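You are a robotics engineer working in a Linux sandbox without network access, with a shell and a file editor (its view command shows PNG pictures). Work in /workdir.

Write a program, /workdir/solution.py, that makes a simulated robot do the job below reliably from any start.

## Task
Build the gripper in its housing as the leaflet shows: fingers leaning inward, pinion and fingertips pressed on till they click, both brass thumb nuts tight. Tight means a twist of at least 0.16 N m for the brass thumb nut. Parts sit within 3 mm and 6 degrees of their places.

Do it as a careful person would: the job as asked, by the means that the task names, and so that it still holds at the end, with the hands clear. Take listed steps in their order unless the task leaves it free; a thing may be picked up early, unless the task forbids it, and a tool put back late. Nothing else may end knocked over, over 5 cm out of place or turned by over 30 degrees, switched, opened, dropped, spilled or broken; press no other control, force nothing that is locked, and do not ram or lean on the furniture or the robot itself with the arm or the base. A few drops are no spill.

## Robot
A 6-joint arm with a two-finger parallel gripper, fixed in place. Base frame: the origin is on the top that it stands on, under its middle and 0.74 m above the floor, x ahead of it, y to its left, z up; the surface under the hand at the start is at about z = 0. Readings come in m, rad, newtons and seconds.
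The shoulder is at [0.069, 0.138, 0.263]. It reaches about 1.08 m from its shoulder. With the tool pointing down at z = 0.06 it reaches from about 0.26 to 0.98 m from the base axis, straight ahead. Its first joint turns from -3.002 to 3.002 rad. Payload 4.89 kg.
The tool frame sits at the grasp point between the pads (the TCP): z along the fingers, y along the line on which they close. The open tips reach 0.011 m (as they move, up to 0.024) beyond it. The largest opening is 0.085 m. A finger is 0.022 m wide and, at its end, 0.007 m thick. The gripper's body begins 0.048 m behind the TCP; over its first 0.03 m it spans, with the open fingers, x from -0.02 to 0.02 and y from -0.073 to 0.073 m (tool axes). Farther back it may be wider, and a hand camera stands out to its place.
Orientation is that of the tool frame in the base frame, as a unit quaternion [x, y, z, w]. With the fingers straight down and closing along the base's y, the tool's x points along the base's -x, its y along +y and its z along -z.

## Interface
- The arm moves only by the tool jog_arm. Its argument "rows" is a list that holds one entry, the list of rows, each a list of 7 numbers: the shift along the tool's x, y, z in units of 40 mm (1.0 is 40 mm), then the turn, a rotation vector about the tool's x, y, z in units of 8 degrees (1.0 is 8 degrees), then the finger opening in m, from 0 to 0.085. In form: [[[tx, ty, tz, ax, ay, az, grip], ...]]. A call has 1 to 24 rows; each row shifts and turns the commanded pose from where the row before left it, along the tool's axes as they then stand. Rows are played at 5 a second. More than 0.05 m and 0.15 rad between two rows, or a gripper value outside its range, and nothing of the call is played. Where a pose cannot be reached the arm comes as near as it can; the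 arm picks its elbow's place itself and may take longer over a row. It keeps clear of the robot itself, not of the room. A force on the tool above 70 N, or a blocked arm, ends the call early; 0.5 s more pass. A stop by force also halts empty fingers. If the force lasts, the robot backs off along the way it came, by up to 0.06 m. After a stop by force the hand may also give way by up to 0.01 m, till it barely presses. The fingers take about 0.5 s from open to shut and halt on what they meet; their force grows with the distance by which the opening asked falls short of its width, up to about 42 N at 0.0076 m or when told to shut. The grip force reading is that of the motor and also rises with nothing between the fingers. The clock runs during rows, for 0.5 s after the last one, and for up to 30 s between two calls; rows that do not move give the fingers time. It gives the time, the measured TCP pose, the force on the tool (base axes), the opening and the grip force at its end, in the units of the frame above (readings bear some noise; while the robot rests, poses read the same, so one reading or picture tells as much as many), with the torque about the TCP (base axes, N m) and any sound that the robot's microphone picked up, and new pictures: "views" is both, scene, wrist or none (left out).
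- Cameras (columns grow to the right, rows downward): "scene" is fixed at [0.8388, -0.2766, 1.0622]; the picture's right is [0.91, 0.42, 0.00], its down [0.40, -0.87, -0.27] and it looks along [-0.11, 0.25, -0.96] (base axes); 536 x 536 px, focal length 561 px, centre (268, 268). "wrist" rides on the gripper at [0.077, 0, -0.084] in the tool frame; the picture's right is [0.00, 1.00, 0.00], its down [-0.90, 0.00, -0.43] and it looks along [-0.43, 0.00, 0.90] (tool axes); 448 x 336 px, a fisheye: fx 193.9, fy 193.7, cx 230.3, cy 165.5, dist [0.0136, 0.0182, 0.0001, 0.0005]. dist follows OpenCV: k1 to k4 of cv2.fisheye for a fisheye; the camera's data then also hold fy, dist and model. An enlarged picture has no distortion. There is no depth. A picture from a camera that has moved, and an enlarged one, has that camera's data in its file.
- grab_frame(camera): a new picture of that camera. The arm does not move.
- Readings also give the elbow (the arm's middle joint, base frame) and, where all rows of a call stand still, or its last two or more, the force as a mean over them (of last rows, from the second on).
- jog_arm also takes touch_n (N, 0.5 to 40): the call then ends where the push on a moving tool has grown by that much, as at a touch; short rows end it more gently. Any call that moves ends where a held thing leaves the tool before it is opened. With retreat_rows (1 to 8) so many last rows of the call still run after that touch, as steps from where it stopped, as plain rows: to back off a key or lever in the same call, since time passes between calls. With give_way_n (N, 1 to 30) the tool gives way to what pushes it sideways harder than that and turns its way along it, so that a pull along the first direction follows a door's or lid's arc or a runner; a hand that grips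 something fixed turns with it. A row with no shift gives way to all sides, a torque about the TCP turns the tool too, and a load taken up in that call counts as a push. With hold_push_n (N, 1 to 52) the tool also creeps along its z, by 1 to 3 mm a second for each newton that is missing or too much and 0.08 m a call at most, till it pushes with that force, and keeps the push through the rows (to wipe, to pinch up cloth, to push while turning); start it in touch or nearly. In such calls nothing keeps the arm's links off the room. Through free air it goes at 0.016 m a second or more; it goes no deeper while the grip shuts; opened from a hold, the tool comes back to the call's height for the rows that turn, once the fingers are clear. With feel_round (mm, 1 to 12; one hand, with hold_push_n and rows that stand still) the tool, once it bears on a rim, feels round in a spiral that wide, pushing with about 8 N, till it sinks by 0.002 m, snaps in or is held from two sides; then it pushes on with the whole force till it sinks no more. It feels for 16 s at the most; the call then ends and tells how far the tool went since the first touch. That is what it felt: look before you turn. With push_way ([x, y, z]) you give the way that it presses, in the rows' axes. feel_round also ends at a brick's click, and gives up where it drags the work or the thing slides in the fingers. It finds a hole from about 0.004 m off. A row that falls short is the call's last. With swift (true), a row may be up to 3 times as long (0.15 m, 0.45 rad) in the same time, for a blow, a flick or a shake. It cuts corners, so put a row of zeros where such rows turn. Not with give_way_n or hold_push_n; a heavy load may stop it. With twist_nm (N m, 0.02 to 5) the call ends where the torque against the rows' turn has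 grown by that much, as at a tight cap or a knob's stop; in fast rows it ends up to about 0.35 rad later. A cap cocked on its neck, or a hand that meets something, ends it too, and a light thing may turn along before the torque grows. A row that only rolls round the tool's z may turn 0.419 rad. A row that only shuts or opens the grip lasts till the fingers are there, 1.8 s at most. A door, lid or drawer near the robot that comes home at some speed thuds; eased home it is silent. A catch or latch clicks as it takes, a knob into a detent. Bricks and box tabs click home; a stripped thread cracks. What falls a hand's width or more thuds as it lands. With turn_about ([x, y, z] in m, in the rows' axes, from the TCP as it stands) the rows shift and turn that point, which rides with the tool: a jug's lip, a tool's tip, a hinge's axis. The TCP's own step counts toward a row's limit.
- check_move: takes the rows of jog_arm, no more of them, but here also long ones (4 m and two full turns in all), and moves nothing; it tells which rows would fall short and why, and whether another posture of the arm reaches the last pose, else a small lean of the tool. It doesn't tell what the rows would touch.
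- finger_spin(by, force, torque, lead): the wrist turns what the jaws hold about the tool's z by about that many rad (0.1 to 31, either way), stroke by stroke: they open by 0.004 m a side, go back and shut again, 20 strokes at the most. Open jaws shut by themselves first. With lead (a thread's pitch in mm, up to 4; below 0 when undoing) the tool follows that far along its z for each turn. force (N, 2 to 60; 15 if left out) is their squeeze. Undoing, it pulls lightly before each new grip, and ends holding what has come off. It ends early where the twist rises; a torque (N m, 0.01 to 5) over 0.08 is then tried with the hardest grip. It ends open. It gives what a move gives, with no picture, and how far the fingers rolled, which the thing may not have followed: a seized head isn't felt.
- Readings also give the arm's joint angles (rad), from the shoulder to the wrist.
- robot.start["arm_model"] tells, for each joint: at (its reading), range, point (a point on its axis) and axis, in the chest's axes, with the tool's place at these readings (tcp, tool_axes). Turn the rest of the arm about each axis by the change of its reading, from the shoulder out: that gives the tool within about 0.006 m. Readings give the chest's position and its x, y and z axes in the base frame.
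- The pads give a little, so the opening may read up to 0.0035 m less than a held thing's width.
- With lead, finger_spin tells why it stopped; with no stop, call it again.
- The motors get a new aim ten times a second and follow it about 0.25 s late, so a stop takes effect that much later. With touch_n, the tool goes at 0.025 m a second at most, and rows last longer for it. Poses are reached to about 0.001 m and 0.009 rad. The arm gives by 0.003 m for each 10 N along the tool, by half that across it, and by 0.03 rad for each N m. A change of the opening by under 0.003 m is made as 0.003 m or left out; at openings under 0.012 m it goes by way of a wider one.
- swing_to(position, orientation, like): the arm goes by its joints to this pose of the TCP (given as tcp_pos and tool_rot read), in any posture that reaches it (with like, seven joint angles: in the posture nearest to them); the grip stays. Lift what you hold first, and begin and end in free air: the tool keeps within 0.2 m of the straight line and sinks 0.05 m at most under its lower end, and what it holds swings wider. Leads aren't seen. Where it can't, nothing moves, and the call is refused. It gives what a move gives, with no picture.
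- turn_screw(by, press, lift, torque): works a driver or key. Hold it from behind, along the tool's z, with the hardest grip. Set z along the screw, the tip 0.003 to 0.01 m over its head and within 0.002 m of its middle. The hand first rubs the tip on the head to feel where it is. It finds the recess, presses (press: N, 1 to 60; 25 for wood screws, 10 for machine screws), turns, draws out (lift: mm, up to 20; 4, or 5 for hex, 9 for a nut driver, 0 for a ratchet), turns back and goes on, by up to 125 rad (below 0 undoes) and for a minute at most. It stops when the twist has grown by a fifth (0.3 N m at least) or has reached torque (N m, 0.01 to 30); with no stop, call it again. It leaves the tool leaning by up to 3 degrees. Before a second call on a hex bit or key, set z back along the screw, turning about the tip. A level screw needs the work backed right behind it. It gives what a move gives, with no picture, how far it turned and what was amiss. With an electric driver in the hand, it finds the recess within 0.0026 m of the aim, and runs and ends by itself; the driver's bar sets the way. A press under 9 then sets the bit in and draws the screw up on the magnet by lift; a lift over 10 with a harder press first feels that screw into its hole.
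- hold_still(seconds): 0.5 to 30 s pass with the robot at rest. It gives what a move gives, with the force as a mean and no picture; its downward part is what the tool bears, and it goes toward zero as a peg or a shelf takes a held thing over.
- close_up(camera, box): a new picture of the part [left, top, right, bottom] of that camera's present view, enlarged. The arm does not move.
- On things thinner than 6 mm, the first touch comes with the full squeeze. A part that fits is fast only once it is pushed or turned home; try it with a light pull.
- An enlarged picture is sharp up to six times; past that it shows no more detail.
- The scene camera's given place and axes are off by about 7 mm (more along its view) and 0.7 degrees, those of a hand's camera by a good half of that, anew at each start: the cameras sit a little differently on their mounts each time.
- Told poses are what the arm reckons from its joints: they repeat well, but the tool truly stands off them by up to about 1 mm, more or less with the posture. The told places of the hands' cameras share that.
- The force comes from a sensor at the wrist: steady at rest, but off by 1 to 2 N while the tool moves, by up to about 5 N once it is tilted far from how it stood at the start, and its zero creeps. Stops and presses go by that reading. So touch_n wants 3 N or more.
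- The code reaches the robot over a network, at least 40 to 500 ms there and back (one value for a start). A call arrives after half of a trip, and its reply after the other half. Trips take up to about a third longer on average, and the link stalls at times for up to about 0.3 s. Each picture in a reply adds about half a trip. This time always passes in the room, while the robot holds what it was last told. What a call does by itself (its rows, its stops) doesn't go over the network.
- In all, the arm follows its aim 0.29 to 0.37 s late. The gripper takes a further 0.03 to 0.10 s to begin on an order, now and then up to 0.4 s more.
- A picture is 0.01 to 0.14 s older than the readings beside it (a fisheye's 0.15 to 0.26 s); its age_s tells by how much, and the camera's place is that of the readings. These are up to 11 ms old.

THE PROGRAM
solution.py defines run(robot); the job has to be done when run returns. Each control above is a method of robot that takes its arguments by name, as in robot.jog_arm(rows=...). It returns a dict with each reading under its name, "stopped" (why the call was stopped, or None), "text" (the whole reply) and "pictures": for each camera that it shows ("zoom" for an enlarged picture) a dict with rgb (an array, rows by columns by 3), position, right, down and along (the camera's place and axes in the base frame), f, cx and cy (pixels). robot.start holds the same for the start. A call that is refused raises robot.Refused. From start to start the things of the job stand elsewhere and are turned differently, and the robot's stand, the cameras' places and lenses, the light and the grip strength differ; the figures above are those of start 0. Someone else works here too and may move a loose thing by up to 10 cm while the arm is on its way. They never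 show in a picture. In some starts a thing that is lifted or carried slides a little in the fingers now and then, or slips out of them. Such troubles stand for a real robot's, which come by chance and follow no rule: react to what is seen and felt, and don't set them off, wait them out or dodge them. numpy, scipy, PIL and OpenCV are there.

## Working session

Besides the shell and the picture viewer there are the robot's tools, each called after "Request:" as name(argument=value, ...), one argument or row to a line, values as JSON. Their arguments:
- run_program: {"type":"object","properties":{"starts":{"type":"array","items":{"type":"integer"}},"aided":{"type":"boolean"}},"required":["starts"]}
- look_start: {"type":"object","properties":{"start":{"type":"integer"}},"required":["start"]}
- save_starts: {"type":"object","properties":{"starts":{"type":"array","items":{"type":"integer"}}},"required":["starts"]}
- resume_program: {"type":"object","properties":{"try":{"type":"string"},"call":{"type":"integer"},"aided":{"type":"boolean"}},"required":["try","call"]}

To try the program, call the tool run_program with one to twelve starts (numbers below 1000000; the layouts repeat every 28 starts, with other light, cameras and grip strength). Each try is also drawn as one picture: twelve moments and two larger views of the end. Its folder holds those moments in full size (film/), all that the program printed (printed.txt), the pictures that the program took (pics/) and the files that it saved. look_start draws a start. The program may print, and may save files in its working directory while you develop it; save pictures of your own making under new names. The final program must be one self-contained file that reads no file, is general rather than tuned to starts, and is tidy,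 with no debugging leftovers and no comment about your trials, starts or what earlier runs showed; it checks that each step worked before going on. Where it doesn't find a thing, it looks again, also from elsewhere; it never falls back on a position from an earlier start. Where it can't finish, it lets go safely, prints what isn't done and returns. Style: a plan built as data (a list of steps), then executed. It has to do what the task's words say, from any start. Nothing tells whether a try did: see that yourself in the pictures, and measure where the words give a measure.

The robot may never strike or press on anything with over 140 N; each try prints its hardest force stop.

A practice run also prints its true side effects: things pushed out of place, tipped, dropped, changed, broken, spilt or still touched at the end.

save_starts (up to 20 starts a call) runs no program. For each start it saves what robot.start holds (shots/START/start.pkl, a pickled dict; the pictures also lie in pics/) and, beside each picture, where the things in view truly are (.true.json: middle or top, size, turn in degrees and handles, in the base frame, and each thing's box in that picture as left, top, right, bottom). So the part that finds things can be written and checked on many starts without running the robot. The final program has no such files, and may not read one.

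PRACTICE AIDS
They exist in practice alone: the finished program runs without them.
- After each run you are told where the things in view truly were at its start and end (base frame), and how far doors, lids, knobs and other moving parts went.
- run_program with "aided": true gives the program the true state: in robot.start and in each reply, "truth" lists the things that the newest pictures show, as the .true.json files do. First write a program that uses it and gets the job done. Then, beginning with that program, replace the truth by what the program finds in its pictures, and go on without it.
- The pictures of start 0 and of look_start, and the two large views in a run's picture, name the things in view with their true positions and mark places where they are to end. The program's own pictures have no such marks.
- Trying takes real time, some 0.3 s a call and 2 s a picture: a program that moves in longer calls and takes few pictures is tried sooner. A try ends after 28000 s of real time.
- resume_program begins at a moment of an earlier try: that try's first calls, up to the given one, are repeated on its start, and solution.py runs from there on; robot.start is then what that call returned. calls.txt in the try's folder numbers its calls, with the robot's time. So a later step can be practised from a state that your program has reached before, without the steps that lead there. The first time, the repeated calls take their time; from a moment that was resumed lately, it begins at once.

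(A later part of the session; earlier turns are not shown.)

```bash
cd /workdir; cat src/75_plan.py src/80_work.py src/90_run.py
```

```text
# ---------------------------------------------------------------- the plan

@dataclass
class Step:
    """One part to put in. Places are in millimetres and degrees, in the housing's frame."""

    name: str
    kind: Kind
    at: tuple
    yaw: float
    depth: float                    # how high over its place it can first meet something
    fixing: str = "lay"             # lay, mesh, click or screw
    rests: float = 0                # how high over its place it rests until it is fixed
    meets: str = None               # the earlier step whose part it has to line up with
    meets_at: tuple = (0, 0, 0)     # and where, in its own frame


PLAN = [
    Step("servo", SERVO, (0, 0, 32.2), 0, 14.5),
    Step("pinion", PINION, (0, 0, 70.3), 0, 6, "click", 1.3, "servo"),
    Step("first rack", RACK, (-53, 0, 70.1), 0, 10, "mesh", meets="pinion", meets_at=(53, -18, 0)),
    Step("second rack", RACK, (53, 0, 70.1), 180, 10, "mesh", meets="pinion", meets_at=(53, -18, 0)),
    Step("cover plate", COVER, (0, 0, 80), 0, 12.5),
    Step("first thumb nut", NUT, (0, 46, 85), 0, 7.7, "screw", 5.7),
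    Step("second thumb nut", NUT, (0, -46, 85), 0, 7.7, "screw", 5.7),
    Step("first finger", FINGER, (-53, 0, 78.1), 0, 24.5, meets="first rack"),
    Step("second finger", FINGER, (53, 0, 78.1), 180, 24.5, meets="second rack"),
    Step("first fingertip", TIP, (-43, 0, 134), 0, 8.5, "click", 3.2, "first finger"),
    Step("second fingertip", TIP, (43, 0, 134), 0, 8.5, "click", 3.2, "second finger"),
]


# ---------------------------------------------------------------- handling the parts

SQUEEZE = 8 * MM    # the opening asked falls short of the width by this much
PITCH = 1 * MM      # of the studs' thread
TIGHT = 0.25        # N m, well over the least that counts as tight

# How far a pose may be off in a fit: three shifts and three turns.
NEARLY_KNOWN = (MM, MM, MM, 0.1 * DEG, 0.1 * DEG, 0.3 * DEG)
ABOUT_TO_TAKE = (3 * MM, 3 * MM, 0.5 * MM, 1e-5, 1e-5, 5 * DEG)
HELD = (0.5 * MM, 0.2 * MM, 0.5 * MM, 0.03 * DEG, 0.05 * DEG, 0.2 * DEG)
SLID = (0.5 * MM, 0.2 * MM, 3 * MM, 0.03 * DEG, 3 * DEG, 0.2 * DEG)
TURNED = (3 * MM, 0.2 * MM, 3 * MM, 0.03 * DEG, 5 * DEG, 0.2 * DEG)
PUT_IN = (2 * MM, 2 * MM, 2 * MM, 0.1 * DEG, 0.1 * DEG, 2 * DEG)
ASKEW = (4 * MM, 4 * MM, 4 * MM, 5 * DEG, 5 * DEG, 5 * DEG)

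# The parts that can still move once they are in: a step of that motion, and how far their pose may be off.
PLAY = {PINION: (spin(6.7 * DEG), (0.5 * MM, 0.5 * MM, 0.1 * MM, 1e-5, 1e-5, 5 * DEG)),
        RACK: (frame(1.5 * MM * EX), (2 * MM, 0.7 * MM, 0.1 * MM, 1e-5, 1e-5, DEG))}


def pose_in_hand(view, shape, known, tool):
    """The pose of a held part: the known one, unless the picture speaks clearly for a slide or a turn."""
    options = [(1, known), (1, fit_pose(shape, [view], known, HELD, MM, tool, MM))]
    downward = tool @ frame(turn=np.arctan2(-tool[2, 0], -tool[2, 2]) * EY)
    for x, z in product((0, -2.5 * MM, 2.5 * MM), np.arange(-2.5, 11, 2.5) * MM):
        pose = fit_pose(shape, [view], frame(downward[:3, :3] @ (x, 0, z)) @ known, SLID, 1.5 * MM, downward, MM)
        options.append(((0.55 if x else 0.65) - 6 * apart(pose, known)[0], pose))
    if support(view, shape, options[1][1]) < 0.6:
        for x, z, turn in product(*[np.arange(-8, 9, 4) * MM] * 2, (-9 * DEG, 0, 9 * DEG)):
            turned = tool @ frame((x, 0, z), turn * EY) @ inv(tool) @ known
            options.append((0.62, fit_pose(shape, [view], turned, TURNED, 2.5 * MM, tool)))
    return max(options, key=lambda option: option[0] * support(view, shape, option[1]))[1]


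class Hand:
    """Takes parts, carries them and sets them down."""

    def __init__(self, bench):
        self.bench, self.arm = bench, bench.arm
        self.grip = None

    @property
    def carried(self):
        """The held part, with its pose in the base frame."""
        return Thing(self.bench.held.kind, self.arm.tool @ self.bench.held.pose)

    @property
    def present_grip(self):
        """The grip after any slide. One up between the fingers is left out: they then touch the table first."""
        hold = self.bench.held.pose.copy()
        hold[2, 3] = max(hold[2, 3], self.grip.hold[2, 3])
        return replace(self.grip, hold=hold)

    def tool_for(self, pose):
        return pose @ inv(self.bench.held.pose)

    def is_holding(self):
        return -4 * MM < self.arm.gap - self.grip.width < 2.5 * MM

    def fetch(self, thing, view, seat):
        """Take a part so that it can go on its seat, first moving it to a better place if need be."""
        bench, kind = self.bench, thing.kind
        for _ in range(7):
            grip, way = next_move(thing, seat, bench.room(but=thing))
            with bench.attempting(grip.tool_for(thing.pose)):
                self.take(thing, grip, view)
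            if way is None:
                return
            with bench.attempting(self.tool_for(way.pose)):
                left = self.set_down(way)
            thing, view = bench.find(kind, left)
        raise Trouble(f"the {kind.name} does not come to lie handy")

    def take(self, thing, grip, top_view):
        bench, arm, kind = self.bench, self.arm, thing.kind
        arm.opening, self.grip = grip.wide, grip
        bench.travel(raised(grip.tool_for(thing.pose), HOVER))
        view = arm.wrist_view(thing.middle, kind.shape.radius + 0.012).among(bench.bodies(but=thing))
        poses = [fit_pose(kind.shape, views, thing.pose, ABOUT_TO_TAKE, reach * MM)
                 for views, reach in (([top_view, view], 1.5), ([view], 1.5), ([view], 3))]
        pose = max(poses, key=lambda pose: support(view, kind.shape, pose) + 0.15 * (pose is poses[0]))
        if support(view, kind.shape, pose) < 0.35:
            raise Trouble(f"the {kind.name} is not where it was")
        if arm.move(grip.tool_for(pose), rest=1, touch_n=8):
            raise Trouble(f"the hand met something on its way to the {kind.name}")
        arm.set_fingers(max(0, grip.width - SQUEEZE))
        if not -2 * MM < arm.gap - grip.width < 1.5 * MM:
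            raise Trouble(f"the fingers did not close on the {kind.name} as they should")
        bench.loose.remove(thing)
        bench.barred.clear()
        hold = grip.hold.copy()
        hold[[0, 2], 3] = (inv(arm.tool) @ pose)[[0, 2], 3]
        bench.held = Thing(kind, hold)
        if arm.move(*bench.room().way_up(arm.tool, arm.gap, bench.held), rest=1):
            raise Trouble(f"the {kind.name} did not come up")
        self.see_held()

    def see_held(self):
        """Learn from a picture how the part lies in the fingers, also if it has slid."""
        arm, held, shape = self.arm, self.bench.held, self.bench.held.kind.shape
        if not self.is_holding():
            raise Trouble(f"the {held.kind.name} has left the fingers")
        view = arm.wrist_view(self.carried.middle, shape.radius + 0.01).among(self.bench.fixed_bodies())
        pose = pose_in_hand(view, shape, self.carried.pose, arm.tool)
        held.pose, held.support = inv(arm.tool) @ pose, support(view, shape, pose)

    def let_go(self, opening):
        """Open the fingers; gives the part as it was left."""
        thing = self.carried
        self.arm.set_fingers(opening)
        self.bench.held = None
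        return thing

    def set_down(self, way):
        """Set the held part on the table; gives it as a loose part."""
        bench, arm, kind = self.bench, self.arm, self.bench.held.kind
        pose, thing, wide = way.pose, way.outcome(kind), hand_solid(round(self.grip.wide / MM))
        bench.travel(self.tool_for(raised(pose, CRUISE)))
        bench.notice(arm.wrist_view(thing.middle, 0.08).among([self.carried.body]), LIKELY)
        bench.travel(self.tool_for(raised(pose, 0.025)))
        self.see_held()
        room, tool = bench.room(), self.present_grip.tool_for(pose)
        if (min(room.gap_to(*thing.body), room.gap_to(wide, tool)) < 0
                or room.clearance(tool, self.grip.wide, strained=True) < -4 * MM):
            raise Trouble(f"there is no room at the spot for the {kind.name}")
        arm.move(self.tool_for(raised(pose, 8 * MM)), touch_n=5)
        arm.move(self.tool_for(raised(pose, -4 * MM)), step=2 * MM, touch_n=3)
        if min(room.height_of(*self.carried.body), room.height_of(wide, arm.tool)) > 4 * MM + kind.shape.radius / 5:
            raise Trouble(f"something is in the way of the {kind.name}")
        self.let_go(self.grip.wide)
        bench.loose.append(thing)
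        arm.rise(HOVER)
        return thing

    def put_aside(self):
        """Set the held part down on a free spot."""
        bench, kind, room, grip = self.bench, self.bench.held.kind, self.bench.room(), self.present_grip
        spots = free_spots(room, self.carried.middle * (1, 1, 0), kind.shape.radius)
        way = best_way_down(kind, grip)
        way = way and next(places_for(way, grip, spots, room), None)
        if way is None:
            raise Trouble(f"there is no place to set the {kind.name} down")
        with bench.attempting(self.tool_for(way.pose)):
            self.set_down(way)

    def recover(self):
        """After a mishap: get clear, and be rid of what is held, or look where it may have fallen."""
        bench, arm = self.bench, self.arm
        arm.follow([], rest=2)
        lost = bench.held and not self.is_holding() and self.carried
        if lost:
            bench.fallen.add(lost.kind)
            bench.held = None
        if not bench.held and self.grip:
            arm.set_fingers(max(arm.opening, self.grip.loose))
        if arm.tool[2, 3] < bench.table + 0.2:
            arm.move(within_reach(raised(arm.tool, HOVER)), touch_n=15)
        if lost:
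            bench.look_over(np.r_[lost.middle[:2], bench.table])
        elif bench.held:
            self.put_aside()

    def withdraw(self):
        """End with empty fingers, high over the work; what is still held is first lowered till it bears."""
        arm = self.arm
        with suppress(Trouble):
            if self.bench.held:
                arm.rise(self.bench.table - arm.tool[2, 3], touch_n=4)
                self.let_go(self.grip.wide)
            arm.move(within_reach(raised(arm.tool, max(0, 0.3 - arm.tool[2, 3]))))


class Builder:
    """Carries out the steps of the plan."""

    def __init__(self, bench):
        self.bench, self.arm, self.hand = bench, bench.arm, Hand(bench)
        self.done = {}          # for each step: where its part was meant to go, and the part
        self.misplaced = None   # a part that lies wrongly in the housing, and a picture of it

    def carry_out(self, step):
        bench, hand = self.bench, self.hand
        place = bench.housing.pose @ frame(np.multiply(step.at, MM), step.yaw * DEG * EZ)
        found, self.misplaced = self.misplaced or bench.find(step.kind), None
        hand.fetch(*found, place)
        _, twin = best_seat(step.kind, hand.grip, place, bench.room()) or (0, None)
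        if twin is None:
            raise Trouble(f"the hand has no room to put the {step.name} in")
        self.arm.clicked = False
        seen = self.mesh(step, twin) if step.fixing == "mesh" else self.enter(step, twin)
        if not hand.is_holding():
            raise Trouble(f"the {step.name} has left the fingers")
        if step.fixing == "screw":
            fixed = self.screw(self.height_over(seen))
        else:
            fixed = step.fixing != "click" or self.press(seen)
        thing, seat = hand.let_go(max(self.arm.gap, hand.grip.loose)), self.seat_for(step, twin)
        thing.pose = seat if step.fixing == "screw" else seat @ inv(seen) @ thing.pose
        self.confirm(step, thing, twin, fixed)

    def seat_for(self, step, place):
        """The place, shifted as far as the part that this one has to meet lies off its own."""
        if not step.meets:
            return place
        meant, other = self.done[step.meets]
        point = apply(place, np.multiply(step.meets_at, MM))
        return frame((apply(other.pose @ inv(meant), point) - point) * (1, 1, 0)) @ place

    def keep_track_of(self, name, view):
        """Bring the pose of an earlier step's part up to date with a picture, if it can have moved."""
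        meant, thing = self.done[name]
        if thing.kind not in PLAY:
            return
        shape, (motion, spread) = thing.kind.shape, PLAY[thing.kind]
        view = view.among([self.bench.housing.body, *(other.body for other in self.bench.fitted if other is not thing)])
        poses = [fit_pose(shape, [view], thing.pose @ moved, spread, 2 * MM, meant)
                 for moved in (np.eye(4), motion, inv(motion))]
        pose = max([thing.pose, *poses], key=partial(support, view, shape))
        if support(view, shape, pose) > 0.45:
            thing.pose = min(pose @ thing.kind.twins, key=lambda twin: apart(twin, meant)[1])

    def housing_shift(self, view, thing):
        """How far the housing seems to be off its known pose in a picture that also shows this part."""
        housing = self.bench.housing.pose
        view = view.among([other.body for other in (*self.bench.fitted, thing)])
        return fit_pose(HOUSING.shape, [view], housing, NEARLY_KNOWN, 1.5 * MM) @ inv(housing)

    def housing_view(self):
        return self.arm.wrist_view(apply(self.bench.housing.pose, (0, 0, 0.07)), 0.085)

    def height_over(self, seat):
        return self.hand.carried.pose[2, 3] - seat[2, 3]

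    def is_held_well(self, step, place):
        """Whether the part lies so that the hand has room at its place, can push it and, if a nut, can turn it."""
        tool = self.hand.tool_for(place)
        free = self.bench.room().clearance(tool, self.hand.grip.loose, least_wall_gap=-0.01, strained=True)
        if step.fixing == "screw" and (free < 1.5 * MM or norm((tool - place)[:2, 3]) > 2 * MM):
            return False
        return self.bench.held.support > 0.3 and free > -0.5 * MM and tilt_of(tool) < 7 * DEG

    def sight_seat(self, step, place):
        """The held part's seat as the camera sees it from here."""
        view, carried = self.housing_view(), self.hand.carried
        shift = self.housing_shift(view, carried)
        if step.meets:
            self.keep_track_of(step.meets, view.among([carried.body]).moved(inv(shift)))
        return shift @ self.seat_for(step, place)

    def line_up(self, step, place):
        """Bring the held part to just over its seat; gives the seat as the camera sees it from there."""
        bench, arm, hand, corners = self.bench, self.arm, self.hand, step.kind.shape.corners
        height = max(step.depth * MM, bench.table + RIM - place[2, 3]) + 0.018
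        bench.travel(hand.tool_for(raised(self.seat_for(step, place), height)))
        for tries in range(5):
            hand.see_held()
            if not self.is_held_well(step, place):
                raise Trouble(f"the {step.name} does not lie well in the fingers")
            if tries < 2:
                seen = self.sight_seat(step, place)
            goal = raised(seen, (step.depth + 3) * MM)
            off = apply(hand.carried.pose, corners) - apply(goal, corners)
            if tries and norm(off[:, :2], axis=1).max() < (0.35 + 0.1 * tries) * MM:
                break
            tool = part_way(arm.tool, hand.tool_for(goal), 0.7 if tries and abs(off).max() < 1.5 * MM else 1)
            above = raised(tool, max(4 * MM, off[:, 2].mean()))
            if arm.move(above, above, tool, rest=2, touch_n=5):
                raise Trouble(f"the {step.name} met something over its place")
        return seen

    def enter(self, step, place):
        """Lower the held part till it rests in its place; push a tight fit on, and feel round on a rim."""
        arm = self.arm
        caught = (step.rests + min(2.5, (step.depth - step.rests) / 2)) * MM
        for width in (2, 3.5):
            seen = self.line_up(step, place)
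            self.lower_to(seen)
            pushes = [{}] * (step.fixing == "click") + [{"feel_round": width}]
            for push in pushes:
                if self.height_over(seen) > caught and not arm.clicked:
                    self.push(12, **push)
            if self.height_over(seen) < caught + 0.8 * MM or arm.clicked:
                return seen
            arm.rise(0.012)
        raise Trouble(f"the {step.name} does not go in")

    def mesh(self, step, place):
        """Lower a rack into the pinion's teeth. Sliding on them would only turn the pinion, so lift and aim anew."""
        arm, clear = self.arm, (step.depth + 2) * MM
        for across in (0, 0.6, -0.5, 0):
            seen = self.line_up(step, place)
            for along in (0, 0, 0.6, -0.6):
                aim = seen @ frame((along * MM, across * MM, 0))
                arm.move(self.hand.tool_for(raised(aim, clear)), rest=1, touch_n=5)
                self.lower_to(aim)
                if 2.5 * MM < self.height_over(seen) < 7 * MM:
                    self.push(8)
                if self.height_over(seen) < 3 * MM:
                    return seen
                arm.rise(clear - self.height_over(seen), rest=1)
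        raise Trouble(f"the {step.name} does not go in")

    def lower_to(self, seat):
        self.arm.move(self.hand.tool_for(raised(seat, -4 * MM)), step=2 * MM, touch_n=4)

    def push(self, *forces, **feeling):
        """Push along the tool with these forces in turn, till something clicks; then ease off."""
        arm = self.arm
        for force in forces:
            if not arm.clicked:
                arm.follow([], rest=3, hold_push_n=force, **feeling)
        arm.follow([], rest=3, hold_push_n=2)

    def press(self, seat):
        """Push the held part till it clicks, and take back what the push has shifted it sideways."""
        arm = self.arm
        if not arm.clicked:
            self.push(10, 14, 18, 22, 25)
        off = (self.hand.carried.pose - seat)[:3, 3] * (1, 1, 0)
        if arm.clicked and norm(off) > 0.8 * MM:
            arm.move(frame(-off) @ arm.tool, rest=2, touch_n=8)
        return arm.clicked

    def press_from_above(self, thing):
        """Push on top of a part with shut fingers till it clicks."""
        arm, shape = self.arm, thing.kind.shape
        top = apply(thing.pose, shape.corners[:, 2].max() * EZ)
        tool = rolled(top + finger_reach(0) * EZ, -EZ, roll_of(arm.tool))
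        arm.opening = 0
        self.bench.travel(raised(tool, 0.02))
        arm.move(raised(tool, -4 * MM), step=3 * MM, touch_n=4)
        self.push(15, 25, 35)
        return arm.clicked

    def screw(self, height):
        """Turn the nut between the fingers down its stud, by about this height; tells whether it came tight."""
        arm = self.arm
        level = arm.tool[2, 3]
        lowest = level - max(height, 0) - 1.5 * MM
        while level > lowest + 0.1 * MM:
            by = min(31, 2 * np.pi * (level - lowest) / PITCH)
            reply = arm.call("finger_spin", by=by, force=20, torque=TIGHT, lead=PITCH / MM)
            arm.aim, arm.opening = arm.tool, arm.gap
            if reply["stopped"]:
                return "twist" in reply["stopped"]
            level -= max(reply["fingers rolled"], 1) / (2 * np.pi) * PITCH
            if abs(level - arm.tool[2, 3]) > 0.7 * MM:
                arm.rise(level - arm.tool[2, 3], rest=1)
        return False

    def regrip(self, thing):
        """Bring the open fingers round a part in the housing again, as they held it before."""
        bench, arm, grip = self.bench, self.arm, self.hand.grip
        arm.opening = grip.loose
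        bench.travel(raised(grip.tool_for(thing.pose), 0.025))
        if arm.move(grip.tool_for(thing.pose), rest=1, touch_n=8):
            raise Trouble(f"the hand met something on its way back to the {thing.kind.name}")

    def screw_on(self, thing, place):
        """Go back to a nut that is on its stud, and turn it further."""
        self.regrip(thing)
        return self.screw(thing.pose[2, 3] - place[2, 3])

    def shift(self, thing, place):
        """Go back to a part that is in but off to one side, and slide it to its place."""
        arm, grip = self.arm, self.hand.grip
        self.regrip(thing)
        arm.set_fingers(grip.width - SQUEEZE)
        arm.move(grip.tool_for(raised(place, (thing.pose - place)[2, 3])), rest=2, touch_n=10)
        arm.set_fingers(grip.loose)
        thing.pose = arm.tool @ grip.hold

    def measure(self, thing):
        """Draw back from a part in the housing and look at it from two sides; gives the picture from above."""
        bench, arm, shape = self.bench, self.arm, thing.kind.shape
        arm.rise(0.03, rest=2)
        bench.loose.append(thing)
        views = []
        for from_above in (False, True):
            if from_above:
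                bench.face(apply(thing.pose, shape.skin[::8]), 0.17, but=thing)
            shift = self.housing_shift(self.housing_view(), thing)
            view = arm.wrist_view(thing.middle, shape.radius + 0.01)
            views.append(view.moved(inv(shift)).among(bench.fixed_bodies()))
        bench.loose.remove(thing)

        def borne_out(pose):
            return np.mean([support(view, shape, pose) for view in views])

        poses = [fit_pose(shape, views, raised(thing.pose, up * MM), PUT_IN, 1.5 * MM) for up in (0, 3)]
        pose = max(poses, key=borne_out)
        if borne_out(pose) < 0.62:
            poses = [fit_pose(shape, views, raised(thing.pose, up * MM), ASKEW, 5 * MM) for up in (0, 5, 10)]
            pose = max([pose, *poses], key=lambda other: borne_out(other) * (1 if other is pose else 0.85))
        thing.pose = pose
        thing.support = borne_out(thing.pose)
        return views[-1]

    def confirm(self, step, thing, place, fixed):
        """Check that the part sits in its place and is fixed, and see to what lacks; else have it taken out."""
        bench, pressed = self.bench, False
        for remedies_left in (3, 2, 1, 0):
            view = self.measure(thing)
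            if thing.support < 0.3 and not self.arm.clicked:
                bench.fallen.add(step.kind)
                raise Trouble(f"the {step.name} is not to be seen in the housing")
            off = inv(place) @ thing.pose
            aside, turned = norm(off[:2, 3]), tilt_of(off) if step.kind.fold > 2 else norm(turn_of(off))
            in_line = aside < (1.8 if remedies_left > 1 else 2.7) * MM and turned < 4 * DEG
            if fixed and (in_line and off[2, 3] < 2 * MM or self.arm.clicked and not remedies_left):
                bench.fitted.append(thing)
                self.done[step.name] = place, thing
                return
            bench.loose.append(thing)
            astray = aside > 5 * MM or turned > 8 * DEG or off[2, 3] > (step.rests + 2) * MM
            if not remedies_left or astray and not self.arm.clicked or pressed:
                break
            with suppress(Trouble):
                if not in_line:
                    self.shift(thing, place)
                elif step.fixing == "screw":
                    fixed = self.screw_on(thing, place)
                elif step.fixing == "click":
                    fixed = self.press_from_above(thing)
                    pressed = not fixed and off[2, 3] < 0.7 * step.rests * MM
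            bench.loose.remove(thing)
        if not astray:
            thing.suppose_facing(-EZ)
        self.misplaced = thing, view
        raise Trouble(f"the {step.name} does not sit right")


# ---------------------------------------------------------------- the job

MISHAPS = (Trouble, ValueError, IndexError, cv2.error)    # the others come of pictures with nothing to go by


def persist(action, recover, attempts):
    """Do something, recovering from trouble between the attempts; the last trouble is passed on."""
    for attempts_left in reversed(range(attempts)):
        try:
            return action()
        except MISHAPS as trouble:
            print(f"Trouble: {trouble}.")
            recover()
            if not attempts_left:
                raise


def run(robot):
    bench = Bench(Arm(robot))
    builder = Builder(bench)
    try:
        persist(bench.get_to_know, lambda: None, 2)
        for step in PLAN:
            persist(lambda: builder.carry_out(step), lambda: persist(builder.hand.recover, lambda: None, 3), 6)
            print(f"The {step.name} is in.")
    except MISHAPS:
        print("Not done:", ", ".join(step.name for step in PLAN if step.name not in builder.done))
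    builder.hand.withdraw()
```

```bash
cd /workdir; cat src/65_grips.py src/70_bench.py
```

```text
# ---------------------------------------------------------------- choosing grips

BITES = np.array([6, 4.5, 2.5, 1]) * MM         # how far past a grip's centre the fingers may end
NIPS = np.array([-1.5, -4, -6.5]) * MM          # or, in a tight spot, before it
OFFSETS = np.array([0, 3, -3, 6, -6]) * MM      # and how far off their middle it may lie
TILTS = np.array([0, 15, -15, 25, -25, 35, -35, 45, -45, 55, -55, 65, -65]) * DEG
LEANINGS = np.arange(-65, 66, 5) * DEG
LEANING_TOOLS = np.array([frame(turn=(np.pi + lean) * EY) for lean in LEANINGS])
STAGES = [(x, y, 0) for x in np.arange(-0.33, 0.34, 0.03) for y in np.arange(-0.3, 0.04, 0.03)]
DETOUR = 5                                      # the cost of having to take a part once more
LEAST_GAP = 1.2 * MM


@dataclass
class Grip:
    """A way to hold a part; the hold is the part's pose in the tool frame."""

    hold: np.ndarray
    width: float
    wide: float     # the opening with which the hand comes down over the part
    cost: float

    def tool_for(self, pose):
        return pose @ inv(self.hold)

    @property
    def loose(self):
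        return self.width + 5 * MM


def grips_on(thing, table, bites=BITES, direct=False):
    """The grips on a part as it lies that are in the arm's reach and keep the hand off the table."""
    kind = thing.kind
    places = [*kind.grips] if direct else [*kind.grips, *kind.spare_grips]
    twins = kind.twins[:kind.fold // 2 or 1:kind.fold // 16 + 1 - direct * (kind.fold > 16)]
    shifts = list(product(OFFSETS[:1] if direct else OFFSETS, bites))
    for (rank, (centre, axis, width)), twin in product(enumerate(places), twins):
        pose, width = thing.pose @ twin, width * MM
        closing, centre = pose[:3, :3] @ axis, apply(pose, np.multiply(centre, MM))
        if abs(closing[2]) > 0.45:
            continue
        for tilt, side in product(TILTS[:1] if direct else TILTS, (closing, -closing)):
            along = apply(frame(turn=tilt * closing), unit(closing * closing[2] - EZ))
            tool = axes_frame(cross(side, along), side, along, centre - finger_reach(width) * along)
            if arm_points(tool) is None:
                continue
            height = lowest_of(hand_solid(round(width / MM)), tool, DOUBT) - table
            cost = 0.3 * min(rank, 3) + abs(tilt) + 2 * tilt ** 2 + 3 * abs(closing[2]) + 0.04 * roll_of(tool) ** 2
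            for offset, bite in shifts:
                if height + tool[2, :3] @ (offset, 0, bite) > LEAST_GAP + 0.5 * MM:
                    hold = inv(tool @ frame((offset, 0, bite))) @ thing.pose
                    risk = 40 * abs(offset) - 70 * bite
                    if kind.fold > 2:   # a round part squeezes out of the pads' corners
                        risk += 400 * max(0, abs(offset) - bite - 2 * MM)
                    for spare in (11 * MM, 6 * MM):
                        yield Grip(hold, width, width + spare, cost + risk - 100 * spare)


def can_take(thing, grip, room):
    """Whether the hand can come down round the part without touching it or anything else."""
    tool = grip.tool_for(thing.pose)
    if room.bars(tool):
        return False
    x, y, z = apply(grip.hold, thing.kind.shape.cloud).T
    between_pads = y[(abs(x) < 10 * MM) & (z < finger_reach(grip.width) - 0.5 * MM)]
    if min(between_pads.max(initial=0), -between_pads.min(initial=0)) < grip.width / 2 - 1.5 * MM:
        return False
    beside = apply(inv(tool), room.points[room.tree.query_ball_point(tool[:3, 3], 0.025 + grip.wide / 2)])
    if hand_solid(round(grip.wide / MM)).distance(beside).min(initial=1) < LEAST_GAP + room.margin:
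        return False
    for height, opening in ((0, grip.loose), (0.01, grip.wide), (0.025, grip.wide)):
        cloud = apply(inv(raised(tool, height)) @ thing.pose, thing.kind.shape.cloud)
        if hand_solid(round(opening / MM)).distance(cloud).min() < MM:
            return False
    return room.clear_down_to(tool, [grip.wide]) >= LEAST_GAP


def elbow_room(room, tool, opening):
    """A reward for free space round the hand."""
    return min(room.gap_to(hand_solid(round(opening / MM)), tool), 8 * MM) / (8 * MM)


def best_seat(kind, grip, seat, room):
    """(Cost, pose) for the best of the like poses in which this grip can put the part on its seat."""
    options, room = [], room.with_margin(0)
    for twin in kind.twins[::kind.fold // 32 + 1]:
        tool = grip.tool_for(seat @ twin)
        if tool[2, 2] < -0.98 and room.clear_down_to(tool, [grip.loose]) > LEAST_GAP / 2:
            options.append((0.04 * roll_of(tool) ** 2 - elbow_room(room, tool, grip.loose), seat @ twin))
    return min(options, key=lambda option: option[0], default=None)


def direct_grip(thing, seat, room):
    """The best grip from straight above that takes a part from where it lies to its seat, or None."""
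    if not thing.upright:
        return None
    options = []
    for grip in sorted(grips_on(thing, room.table, BITES[:3], direct=True), key=lambda grip: grip.cost):
        seating = can_take(thing, grip, room) and best_seat(thing.kind, grip, seat, room)
        if seating:
            options.append((grip.cost + seating[0] - elbow_room(room, grip.tool_for(thing.pose), grip.wide), grip))
        if len(options) == 6:
            break
    return min(options, key=lambda option: option[0], default=(0, None))[1]


def free_spots(room, near, radius):
    """A few spots on the table with room round them, in easy reach and near a point, but not at it."""
    spots = apply(room.housing, STAGES)
    free = np.min([room.tree.query(spots + height * EZ)[0] for height in (0.01, 0.06)], axis=0) - radius
    reach = norm((spots - SHOULDER)[:, :2], axis=1)
    costs = norm(spots - near, axis=1) + 2 * np.maximum(abs(reach - 0.62), 0.12) - 5 * np.minimum(free, 0.07)
    costs[(free < 0.015) | (norm((spots - near)[:, :2], axis=1) < 0.025)] = np.inf
    for tool in room.barred:
        costs[norm((spots - tool[:3, 3])[:, :2], axis=1) < 0.06] = np.inf
    chosen = []
    while len(chosen) < 5 and np.isfinite(costs.min()):
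        chosen.append(spots[costs.argmin()])
        costs[norm(spots - chosen[-1], axis=1) < 0.07] = np.inf
    return chosen


@dataclass
class WayDown:
    """A way to set a held part on the table, at the origin. Let go, it may still tip over into its rest."""

    pose: np.ndarray
    rest: int
    tipping: np.ndarray
    cost: float

    def at(self, spot, yaw):
        turn = frame(spot, yaw * EZ)
        return replace(self, pose=turn @ self.pose, tipping=turn[:3, :3] @ self.tipping)

    def outcome(self, kind):
        """The part as it will lie."""
        middle = apply(self.pose, kind.shape.middle)
        below = np.r_[middle[:2], apply(self.pose, kind.outmost)[:, 2].min()]
        return Thing(kind, frame(below) @ kind.on_table(frame(turn=self.tipping) @ self.pose))


def ways_down(kind, grip):
    """(Cost, pose, rest, up) for each way in which this grip can set a part down with the fingers side by side."""
    poses = LEANING_TOOLS @ grip.hold
    heights = lowest_of(hand_solid(round(grip.width / MM)), LEANING_TOOLS, DOUBT) - lowest_of(kind.shape, poses)
    for lean, pose in compress(zip(LEANINGS, poses), heights > LEAST_GAP + 0.3 * MM):
        fall = kind.tips_into(tuple(pose[2, :3].round(3)))
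        if fall:
            yield 3 * lean ** 2 + 10 * np.arccos(min(1, pose[2, :3] @ fall[1])), pose, *fall


@lru_cache
def efforts(kind):
    """For each rest, the least cost of standing the part upright from there, on a bare table."""
    bare, count = Room(frame((0.6, 0.3, 0)), []), len(kind.rests)
    costs = np.full((count, count), 99.0)
    for rest in range(1, count):
        thing = Thing(kind, frame((0.6, 0, 0)) @ kind.rests[rest])
        for grip in sorted(grips_on(thing, 0), key=lambda grip: grip.cost):
            for cost, _, reached, _ in ways_down(kind, grip):
                if DETOUR + grip.cost + cost < costs[rest, reached] - 0.1 and can_take(thing, grip, bare):
                    costs[rest, reached] = DETOUR + grip.cost + cost
    least = np.r_[0, costs[1:, 0]]
    for _ in range(count):
        least = np.minimum(least, (costs + least).min(1))
    return least


def best_way_down(kind, grip):
    """The way down for this grip that leaves the least to do till the part is upright, or None."""
    ways = [(cost + efforts(kind)[rest], pose, rest, up) for cost, pose, rest, up in ways_down(kind, grip)]
    if not ways:
        return None
    cost, pose, rest, up = min(ways, key=lambda way: way[0])
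    return WayDown(kind.on_table(pose), rest, swing(pose[:3, :3] @ up, EZ), cost)


def moves_from(thing, table, bites=BITES):
    """The pairs of a grip on a part and its way down, the cheapest first."""
    moves = [(grip, way) for grip in grips_on(thing, table, bites) if (way := best_way_down(thing.kind, grip))]
    return sorted(moves, key=lambda move: move[0].cost + move[1].cost)


def places_for(way, grip, spots, room):
    """The way down, moved onto these spots and turned wherever the hand has room; the easiest come first."""
    for spot in spots:
        ways = [way.at(spot, yaw) for yaw in np.arange(0, 360, 20) * DEG]
        tools = [grip.tool_for(way.pose) for way in ways]
        costs = [0.1 * roll_of(tool) ** 2 - tool[:3, 2] @ unit((spot - SHOULDER) * (1, 1, 0)) for tool in tools]
        for i in np.argsort(costs):
            if room.clear_down_to(tools[i], [grip.width, grip.wide]) > LEAST_GAP:
                yield ways[i]


def is_handy(kind, way, seat, room):
    """Whether a part that is set down so can go on to its seat or, if it lies, be turned as on a bare table."""
    thing = way.outcome(kind)
    if thing.upright:
        return direct_grip(thing, seat, room) is not None
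    return any(can_take(thing, grip, room) for grip, onward in moves_from(thing, room.table)
               if DETOUR + grip.cost + onward.cost < efforts(kind)[way.rest] + 0.6)


def relay(thing, seat, room, bites):
    """A (grip, way down) that takes a part to a better place on the table, upright if it can be; or None."""
    kind = thing.kind
    spots = free_spots(room, thing.middle, kind.shape.radius)

    def cost(move):
        return move[0].cost + move[1].cost - elbow_room(room, move[0].tool_for(thing.pose), move[0].wide)

    possible = (move for move in moves_from(thing, room.table, bites) if can_take(thing, move[0], room))
    for batch in islice(batched(possible, 40), 10):
        for grip, way in sorted(batch, key=cost)[:4]:
            for placed in islice(places_for(way, grip, spots, room), 24):
                if is_handy(kind, placed, seat, room):
                    return grip, placed
    return None


def next_move(thing, seat, room):
    """The grip for a part, and the way to set it down again if it cannot go straight to its seat."""
    for margin, bites in ((1.6, BITES), (0.6, BITES), (0.6, NIPS), (0, BITES), (0, NIPS)):
        wary = room.with_margin(margin * MM)
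        grip = direct_grip(thing, seat, wary)
        move = (grip, None) if grip else relay(thing, seat, wary, bites)
        if move:
            return move
    raise Trouble(f"the hand cannot get at the {thing.kind.name}")


# ---------------------------------------------------------------- the bench

RIM = 0.08                              # the height of the housing's walls
SIGHT = unit(np.array([-0.2, 0, 1]))    # a line of sight past the fingers, in the tool frame
LEANS = [0, 0.2, *(size * 1j ** quarter for size in (0.4, 0.7) for quarter in np.arange(0, 4, 0.5))]
SURVEY = [(way * x, y, 0) for way, y in ((1, -0.05), (-1, 0.13), (1, -0.23)) for x in np.linspace(-0.33, 0.33, 5)]
FAINT, LIKELY, CLEAR = 0.3, 0.42, 0.5   # the support for a part that may be there, up to one that is
SOUGHT = (FINGER, TIP, PINION, NUT, ROLLER, SERVO, RACK, COVER)


def overlap(a, b):
    inside = a.kind.shape.distance(apply(inv(a.pose) @ b.pose, b.kind.shape.cloud))
    return inside.min() < -1.5 * MM or norm(a.middle - b.middle) < 0.01


def likeliest(things, kind):
    return max((thing for thing in things if thing.kind is kind), key=lambda thing: thing.support, default=None)


class Bench:
    """What is known of the things on the bench, and the ways to look at them."""

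    def __init__(self, arm):
        self.arm = arm
        self.housing = self.leaflet = self.held = None
        self.loose, self.fitted = [], []
        self.fallen = set()     # the kinds of which a part may lie any way up
        self.hints = []         # spots where such a part may lie askew
        self.barred = []

    @property
    def table(self):
        return self.housing.pose[2, 3]

    def fixed_bodies(self):
        return [self.housing.body, self.leaflet.body, *(thing.body for thing in self.fitted),
                (NEXT_LEAFLET, self.housing.pose)]

    def bodies(self, but=None):
        return self.fixed_bodies() + [thing.body for thing in self.loose if thing is not but]

    def room(self, but=None):
        return Room(self.housing.pose, self.bodies(but), self.barred)

    @contextmanager
    def attempting(self, tool):
        """If there is trouble in getting to this pose or working there, it is barred till the next part is taken."""
        try:
            yield
        except Trouble:
            self.barred.append(tool)
            raise

    def travel(self, goal):
        """Take the tool to a pose by a clear way; where that is narrow, go slowly and stop at a touch."""
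        arm, room, opening = self.arm, self.room(), max(self.arm.gap, self.arm.opening)
        poses = room.route(arm.aim, goal, opening, self.held)
        if poses is None:
            raise Trouble("there is no clear way for the arm")
        near = [room.clearance(pose, opening, self.held, -1, True) < 0.012 for pose in (arm.aim, *poses)]
        for narrow, leg in groupby(range(len(poses)), lambda i: near[i] or near[i + 1]):
            stopped = arm.follow([poses[i] for i in leg], rest=2, **{"touch_n": 12} if narrow else {})
            if stopped:
                raise Trouble(f"the arm stopped on its way: {stopped}")

    def sighting(self, point, distance, lean, roll):
        """The tool's pose that has the camera at this distance from the point.

        The lean is a complex number: radians away from the shoulder, and to the left.
        """
        outward = unit((point - SHOULDER) * (1, 1, 0))
        along = -frame(turn=np.imag(lean) * outward + np.real(lean) * cross(outward, EZ))[:3, 2]
        tool = frame(point)
        for _ in range(3):
            tool = rolled(tool[:3, 3], along, roll)
            tool[:3, 3] = point - tool[:3, :3] @ (distance * SIGHT + self.arm.mount[:3, 3])
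        return tool

    def face(self, points, distance, but=None, slant=0.0, unlike=()):
        """Take the camera to where it sees these points best: at about this slant, and unlike some earlier views."""
        arm, room, bodies, middle = self.arm, self.room(), self.bodies(but), points.mean(0)
        now = roll_of(arm.tool)

        def cost(tool):
            eye = apply(tool, arm.mount[:3, 3])
            way = unit(eye - middle)
            return (abs(np.arccos(way[2]) - slant) + 0.3 * tilt_of(tool) + 0.06 * abs(roll_of(tool) - now)
                    + 2 * hidden(eye, points, bodies).mean()
                    + 5 * sum(max(0, way @ unit(view.eye - middle) - 0.75) for view in unlike))

        for farther in (0, 0.05, 0.1, 0.15):
            tools = [self.sighting(middle, distance + farther, lean, roll)
                     for lean, roll in product(LEANS, np.linspace(-2.8, 2.8, 9))]
            for tool in sorted((tool for tool in tools if arm_points(tool) is not None), key=cost):
                if not room.bars(tool) and room.clearance(tool, arm.gap, self.held) > 0.015:
                    with self.attempting(tool):
                        return self.travel(tool)
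        raise Trouble("the camera cannot get to look there")

    def get_to_know(self):
        self.arm.opening = WIDEST
        self.arm.come_round()
        self.find_fixtures()
        self.calibrate()
        self.survey()

    def find_fixtures(self):
        """Find the housing and the leaflet behind it; if they do not show, lift the hand and use its camera too."""
        arm = self.arm
        for attempt in range(5):
            if attempt % 2:
                arm.rise(0.06, rest=2)
            view = arm.wrist_view(np.array([0.7, 0, 0]), 0.4) if attempt in (2, 4) else arm.scene_view()
            housing = find_housing(view)
            if housing.support >= 0.4:
                ways = [(pose, find_leaflet(view, pose)) for pose in (housing.pose, housing.pose @ spin(np.pi))]
                merits = [support(view, HOUSING.shape, pose) + leaflet.support for pose, leaflet in ways]
                housing.pose, self.leaflet = ways[np.argmax(merits)]
                self.housing = housing
                return
        raise Trouble("the housing is not to be seen")

    def calibrate(self):
        """Look at the housing from all round and at the pads, to learn its true pose and that of the hand's camera."""
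        arm, housing, room = self.arm, self.housing, self.room()
        leaflet = inv(housing.pose) @ self.leaflet.pose
        views, pad_views = [], []
        for lean, roll in ((0, -2.4), (0.4, -1.6), (0, -0.8), (-0.3, 0), (0, 0.8), (0.4, 1.6), (0, 2.4)):
            middle = apply(housing.pose, (0, 0, 0.07))
            tool = self.sighting(middle, 0.24, lean, roll)
            if room.clearance(tool, arm.gap) < 0.015:
                continue
            self.travel(tool)
            views.append(arm.wrist_view(middle, 0.09))
            if len(views) % 3 == 1:
                pad_views.append(arm.wrist_view(tool[:3, 3], 0.065))
            if len(views) == 1:
                facing = spin(turn_of(housing.pose)[2])
                housing.pose = match(views[0], HOUSING, middle * (1, 1, 0), 0.045, [facing], 10 * DEG).pose
        housing.pose, error = fit_housing_and_mount(views, housing.pose, np.eye(4), 0.5 * DEG)
        error = inv(arm.told_mount) @ fit_mount(pad_views, arm.told_mount @ error)
        housing.pose, arm.mount_error = fit_housing_and_mount(views, housing.pose, error, 0)
        self.leaflet.pose = housing.pose @ leaflet

    def notice(self, view, least=FAINT):
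        """Bring the list of loose parts up to date with a picture; those in full view need the least support."""
        view = bare = view.among(self.fixed_bodies())

        def in_full_view(thing):
            return bare.shows(apply(thing.pose, thing.kind.shape.cloud)).mean() > 0.9

        for thing in filter(in_full_view, self.loose):
            thing.pose = fit_pose(thing.kind.shape, [view], thing.pose, ON_TABLE, 3 * MM)
            thing.support = likeness(view, thing.kind, thing.pose)
        view = view.among([thing.body for thing in self.loose if thing.support >= CLEAR])
        for kind in SOUGHT:
            rests = kind.rests if kind in self.fallen else kind.rests[:kind.usual]
            for spot in spots_for(view, kind, self.table):
                x, y, _ = apply(inv(self.housing.pose), spot)
                if -0.53 < x < 0.47 and abs(y) < WALL:
                    thing = match(view, kind, spot, 0.015 + 0.2 * kind.shape.radius, rests)
                    if self.enter(thing) and thing.support >= CLEAR:
                        view = view.among([thing.body])
                    elif kind in self.fallen:
                        self.hints.append(replace(thing, pose=frame(spot) @ kind.rests[0]))
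        self.loose = [thing for thing in self.loose if thing.support >= least or not in_full_view(thing)]

    def enter(self, thing):
        """Add a part to the loose ones, unless something likelier has its place."""
        if thing.support < FAINT or overlap(self.housing, thing):
            return False
        rivals = [other for other in self.loose if overlap(thing, other)]
        if any(other.support > thing.support for other in rivals):
            return False
        self.loose = [other for other in self.loose if other not in rivals] + [thing]
        return True

    def look_over(self, point):
        with suppress(Trouble):
            self.face(point[None], 0.27)
            self.notice(self.arm.wrist_view(point, 0.135))

    def survey(self, shift=(0, 0, 0), until=None):
        """Look over the table round the housing, if wanted only till a part of some kind is seen."""
        for spot in SURVEY:
            self.look_over(apply(self.housing.pose, np.add(spot, shift)))
            if any(thing.kind is until and thing.support >= CLEAR for thing in self.loose):
                return

    def inspect(self, guess, slant=0.3):
        """Look closely at a part and its neighbours; gives the part as it really lies (or None), and the picture."""
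        kind, radius, facing = guess.kind, guess.kind.shape.radius, guess.pose[:3, 2]
        self.face(apply(guess.pose, kind.shape.skin[::8]), 0.2, guess, slant)
        self.notice(self.arm.wrist_view(guess.middle, 0.11), LIKELY)
        guess = min((thing for thing in self.loose if thing.kind is kind and norm(thing.middle - guess.middle) < 0.03),
                    key=lambda thing: norm(thing.middle - guess.middle), default=guess)
        self.loose = [thing for thing in self.loose if thing is not guess]
        sure = [thing.body for thing in self.loose if thing.support >= CLEAR and not overlap(thing, guess)]
        view = self.arm.wrist_view(guess.middle, radius + 0.02).among(self.fixed_bodies() + sure)
        thing = match(view, kind, np.r_[guess.middle[:2], self.table], 0.01 + 0.1 * radius, kind.rests, thorough=True)
        return self.accept(thing, CLEAR, facing), view

    def accept(self, thing, least, facing):
        """The part, now listed in place of whatever was thought to lie there; None if its support is too small."""
        if thing.support < least:
            return None
        thing.suppose_facing(facing)
        self.loose = [other for other in self.loose if not overlap(thing, other)] + [thing]
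        return thing

    def misfit(self, thing):
        """How far a part is from just touching the table or other things."""
        others = [other.body for other in self.loose if not overlap(thing, other)]
        room = Room(self.housing.pose, self.fixed_bodies() + others)
        return abs(min(room.gap_to(*thing.body), room.height_of(*thing.body)))

    def study(self, kind, point, rise=None):
        """Look from three sides for a part that may lie any way: on the table, or within some rise of a point."""
        radius, views = kind.shape.radius, []
        if rise is None:
            point, rise = np.r_[point[:2], self.table + 0.004 + radius / 2], radius / 2
        aside = 0.008 + 0.5 * radius
        for slant in (0, 0.55, 0.55):
            self.face(point[None], 0.23, slant=slant, unlike=views)
            views.append(self.arm.wrist_view(point, radius + aside + 0.6 * rise).among(self.fixed_bodies()))
        thing = match_askew(views, kind, guesses_askew(views, kind, point, (aside, aside, rise)), self.misfit)
        return self.accept(thing, LIKELY, EZ), views[0]

    def spots_on_housing(self, kind):
        """Points on the housing where a part of this kind may lie: its colour, where no such part belongs."""
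        top = apply(self.housing.pose, (0, 0, RIM + 0.005))
        self.face(top[None], 0.25)
        view = self.arm.wrist_view(top, 0.135)
        alike = [thing.body for thing in self.fitted if thing.kind.colour == kind.colour]
        colour = "yellow" if kind is NUT else kind.colour   # steel glares like brass
        evidence = (view.colours[colour] & ~view.colours["black"] & ~view.cover_mask(alike + view.blockers, 2)
                    & view.cover_mask([self.housing.body], 0 if kind.colour == "grey" else 12))
        return [view.point_at(pixel, top[2])
                for pixel in clusters(evidence, 2 * kind.shape.radius / view.pixel_size(top), 0.04, 2)]

    def sightings(self, kind, left):
        """Close looks at ever less likely places for a part; each gives the part (or None) and a picture."""
        if left:
            yield self.inspect(left)
            yield self.study(kind, left.middle)
        for shift, slant in ((None, 0.3), ((0, 0, 0), 0.5), ((-0.1, 0.08, 0), 0), ((0.08, -0.06, 0), 0.6)):
            if shift:
                self.survey(shift, until=kind)
                self.fallen.add(kind)
            if kind in self.fallen:
                for spot in self.spots_on_housing(kind):
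                    yield self.study(kind, spot, 0.035)
            for _ in range(5):
                if guess := likeliest(self.loose, kind):
                    yield self.inspect(guess, slant)
            for _ in range(3):
                if hint := likeliest(self.hints, kind):
                    self.hints = [other for other in self.hints if norm(other.middle - hint.middle) > 0.03]
                    yield self.study(kind, hint.middle)

    def find(self, kind, left=None):
        """A loose part of this kind and a close picture of it; if one was just left somewhere, that one."""
        for thing, view in self.sightings(kind, left):
            if thing:
                return thing, view
        raise Trouble(f"no {kind.name} is to be seen")
```

```bash
sleep 240; cat /tmp/t8_0.txt; cd /workdir/dev; timeout 300 python t42.py 1
```

```text
0 rvo(40) ion(39) ack>15/15(12) ack(12) ate>25/25(15) nut(21) nut>25/25(21) ger(19) ger(19) tip>45/45(19) tip[3.6]>0/0>35/55(19) 26s
1 rvo(40) ion(39) ack(12) ack(12) ate(15) nut(21) nut>15/15(21) ger(19) ger(19) tip>45/45(19) tip>0/0>45/45(19) 12s
2 rvo>0/0(40) ion(39) ack(12) ack(12) ate(15) nut(21) nut(21) ger>15/15(19) ger(19) tip>15/50(19) tip[4.7]>15/15>35/55(19) 18s
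3 rvo>15/15(40) ion(39) ack>25/25(12) ack>25/25(12) ate(15) nut(21) nut(21) ger(19) ger(19) tip>45/45(19) tip>45/45(19) 10s
4 rvo(40) ion(39) ack(12) ack(12) ate(15) nut(21) nut>15/15(21) ger(19) ger(19) tip[4.2]>25/50(19) tip>45/45(19) 6s
5 rvo>0/0(40) ion(39) ack(12) ack(12) ate(15) nut>15/15(21) nut>35/35(21) ger(19) ger(19) tip[4.1]>0/0>45/45(19) tip>45/45(19) 13s
6 rvo(40) ion(39) ack(12) ack(12) ate(15) nut>15/15(21) nut(21) ger(19) ger>0/0(19) tip>45/45(19) tip>35/55(19) 11s
7 rvo>0/0(40) ion(39) ack(12) ack>25/25(12) ate>15/15(15) nut(21) nut>15/15(21) ger[3.7]>0/0(19) ger(19) tip>45/45(19) tip>45/45(19) 15s
8 rvo(40) ion(39) ack(12) ack(12) ate(15) nut(21) nut(21) ger(19) ger>0/0(19) tip>35/55(19) tip>45/45(19) 7s
9 rvo(40) ion(39) ack(12) ack>0/0(12) ate(15) nut(21) nut>25/25(21) ger(19) ger>0/0(19) tip>45/45(19) tip>25/65(19) 12s
10 rvo(40) ion(39) ack(12) ack>15/15(12) ate(15) nut(21) nut>15/15(21) ger(19) ger(19) tip>25/50(19) tip>45/45(19) 7s
11 rvo[3.7](40) ion(39) ack(12) ack>35/35(12) ate(15) nut(21) nut(21) ger(19) ger(19) tip[3.1]>0/0>35/55(19) tip>45/45(19) 12s
12 rvo>15/15(40) ion(39) ack[4.4](12) ack(12) ate(15) nut>15/15(21) nut(21) ger(19) ger(19) tip>15/65(19) tip>45/45(19) 8s
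13 rvo(40) ion(39) ack[3.5](12) ack>15/15(12) ate>15/15(15) nut>15/15(21) nut(21) ger(19) ger(19) tip[4.5]>0/0>45/45(19) tip>15/50(19) 13s
14 rvo(40) ion(39) ack(12) ack(12) ate(15) nut>15/15(21) nut(21) ger>0/0(19) ger>0/0(19) tip>45/45(19) tip>45/45(19) 14s
15 rvo(40) ion(39) ack(12) ack[3.9](12) ate>25/25(15) nut(21) nut>15/15(21) ger(19) ger(19) tip>35/55(19) tip>35/45(19) 8s
16 rvo(40) ion(39) ack(12) ack(12) ate(15) nut(21) nut(21) ger(19) ger>0/0(19) tip>35/55(19) tip>25/65(19) 8s
17 rvo(40) ion(39) ack(12) ack(12) ate(15) nut(21) nut(21) ger(19) ger>0/0(19) tip>15/15>35/55(19) tip>25/50(19) 14s
18 rvo>15/15(40) ion(39) ack(12) ack(12) ate>35/35(15) nut>35/35(21) nut(21) ger(19) ger(19) tip>0/0>45/45(19) tip>45/45(19) 12s
19 rvo(40) ion(39) ack(12) ack(12) ate(15) nut>15/15(21) nut>35/35(21) ger(19) ger(19) tip>0/0>45/45(19) tip>0/0>45/45(19) 18s
20 rvo(40) ion(39) ack(12) ack(12) ate>35/35(15) nut>15/15(21) nut>15/15(21) ger(19) ger(19) tip>25/65(19) tip>45/45(19) 11s
4 900 ooo-ooo 84 0 s
18 914 ooo-ooo 85 0 s
20 916 ooo-ooo 94 0 s
27 27 ooo-ooo 98 0 s
27 951 ooo-ooo 96 0 s
done
```

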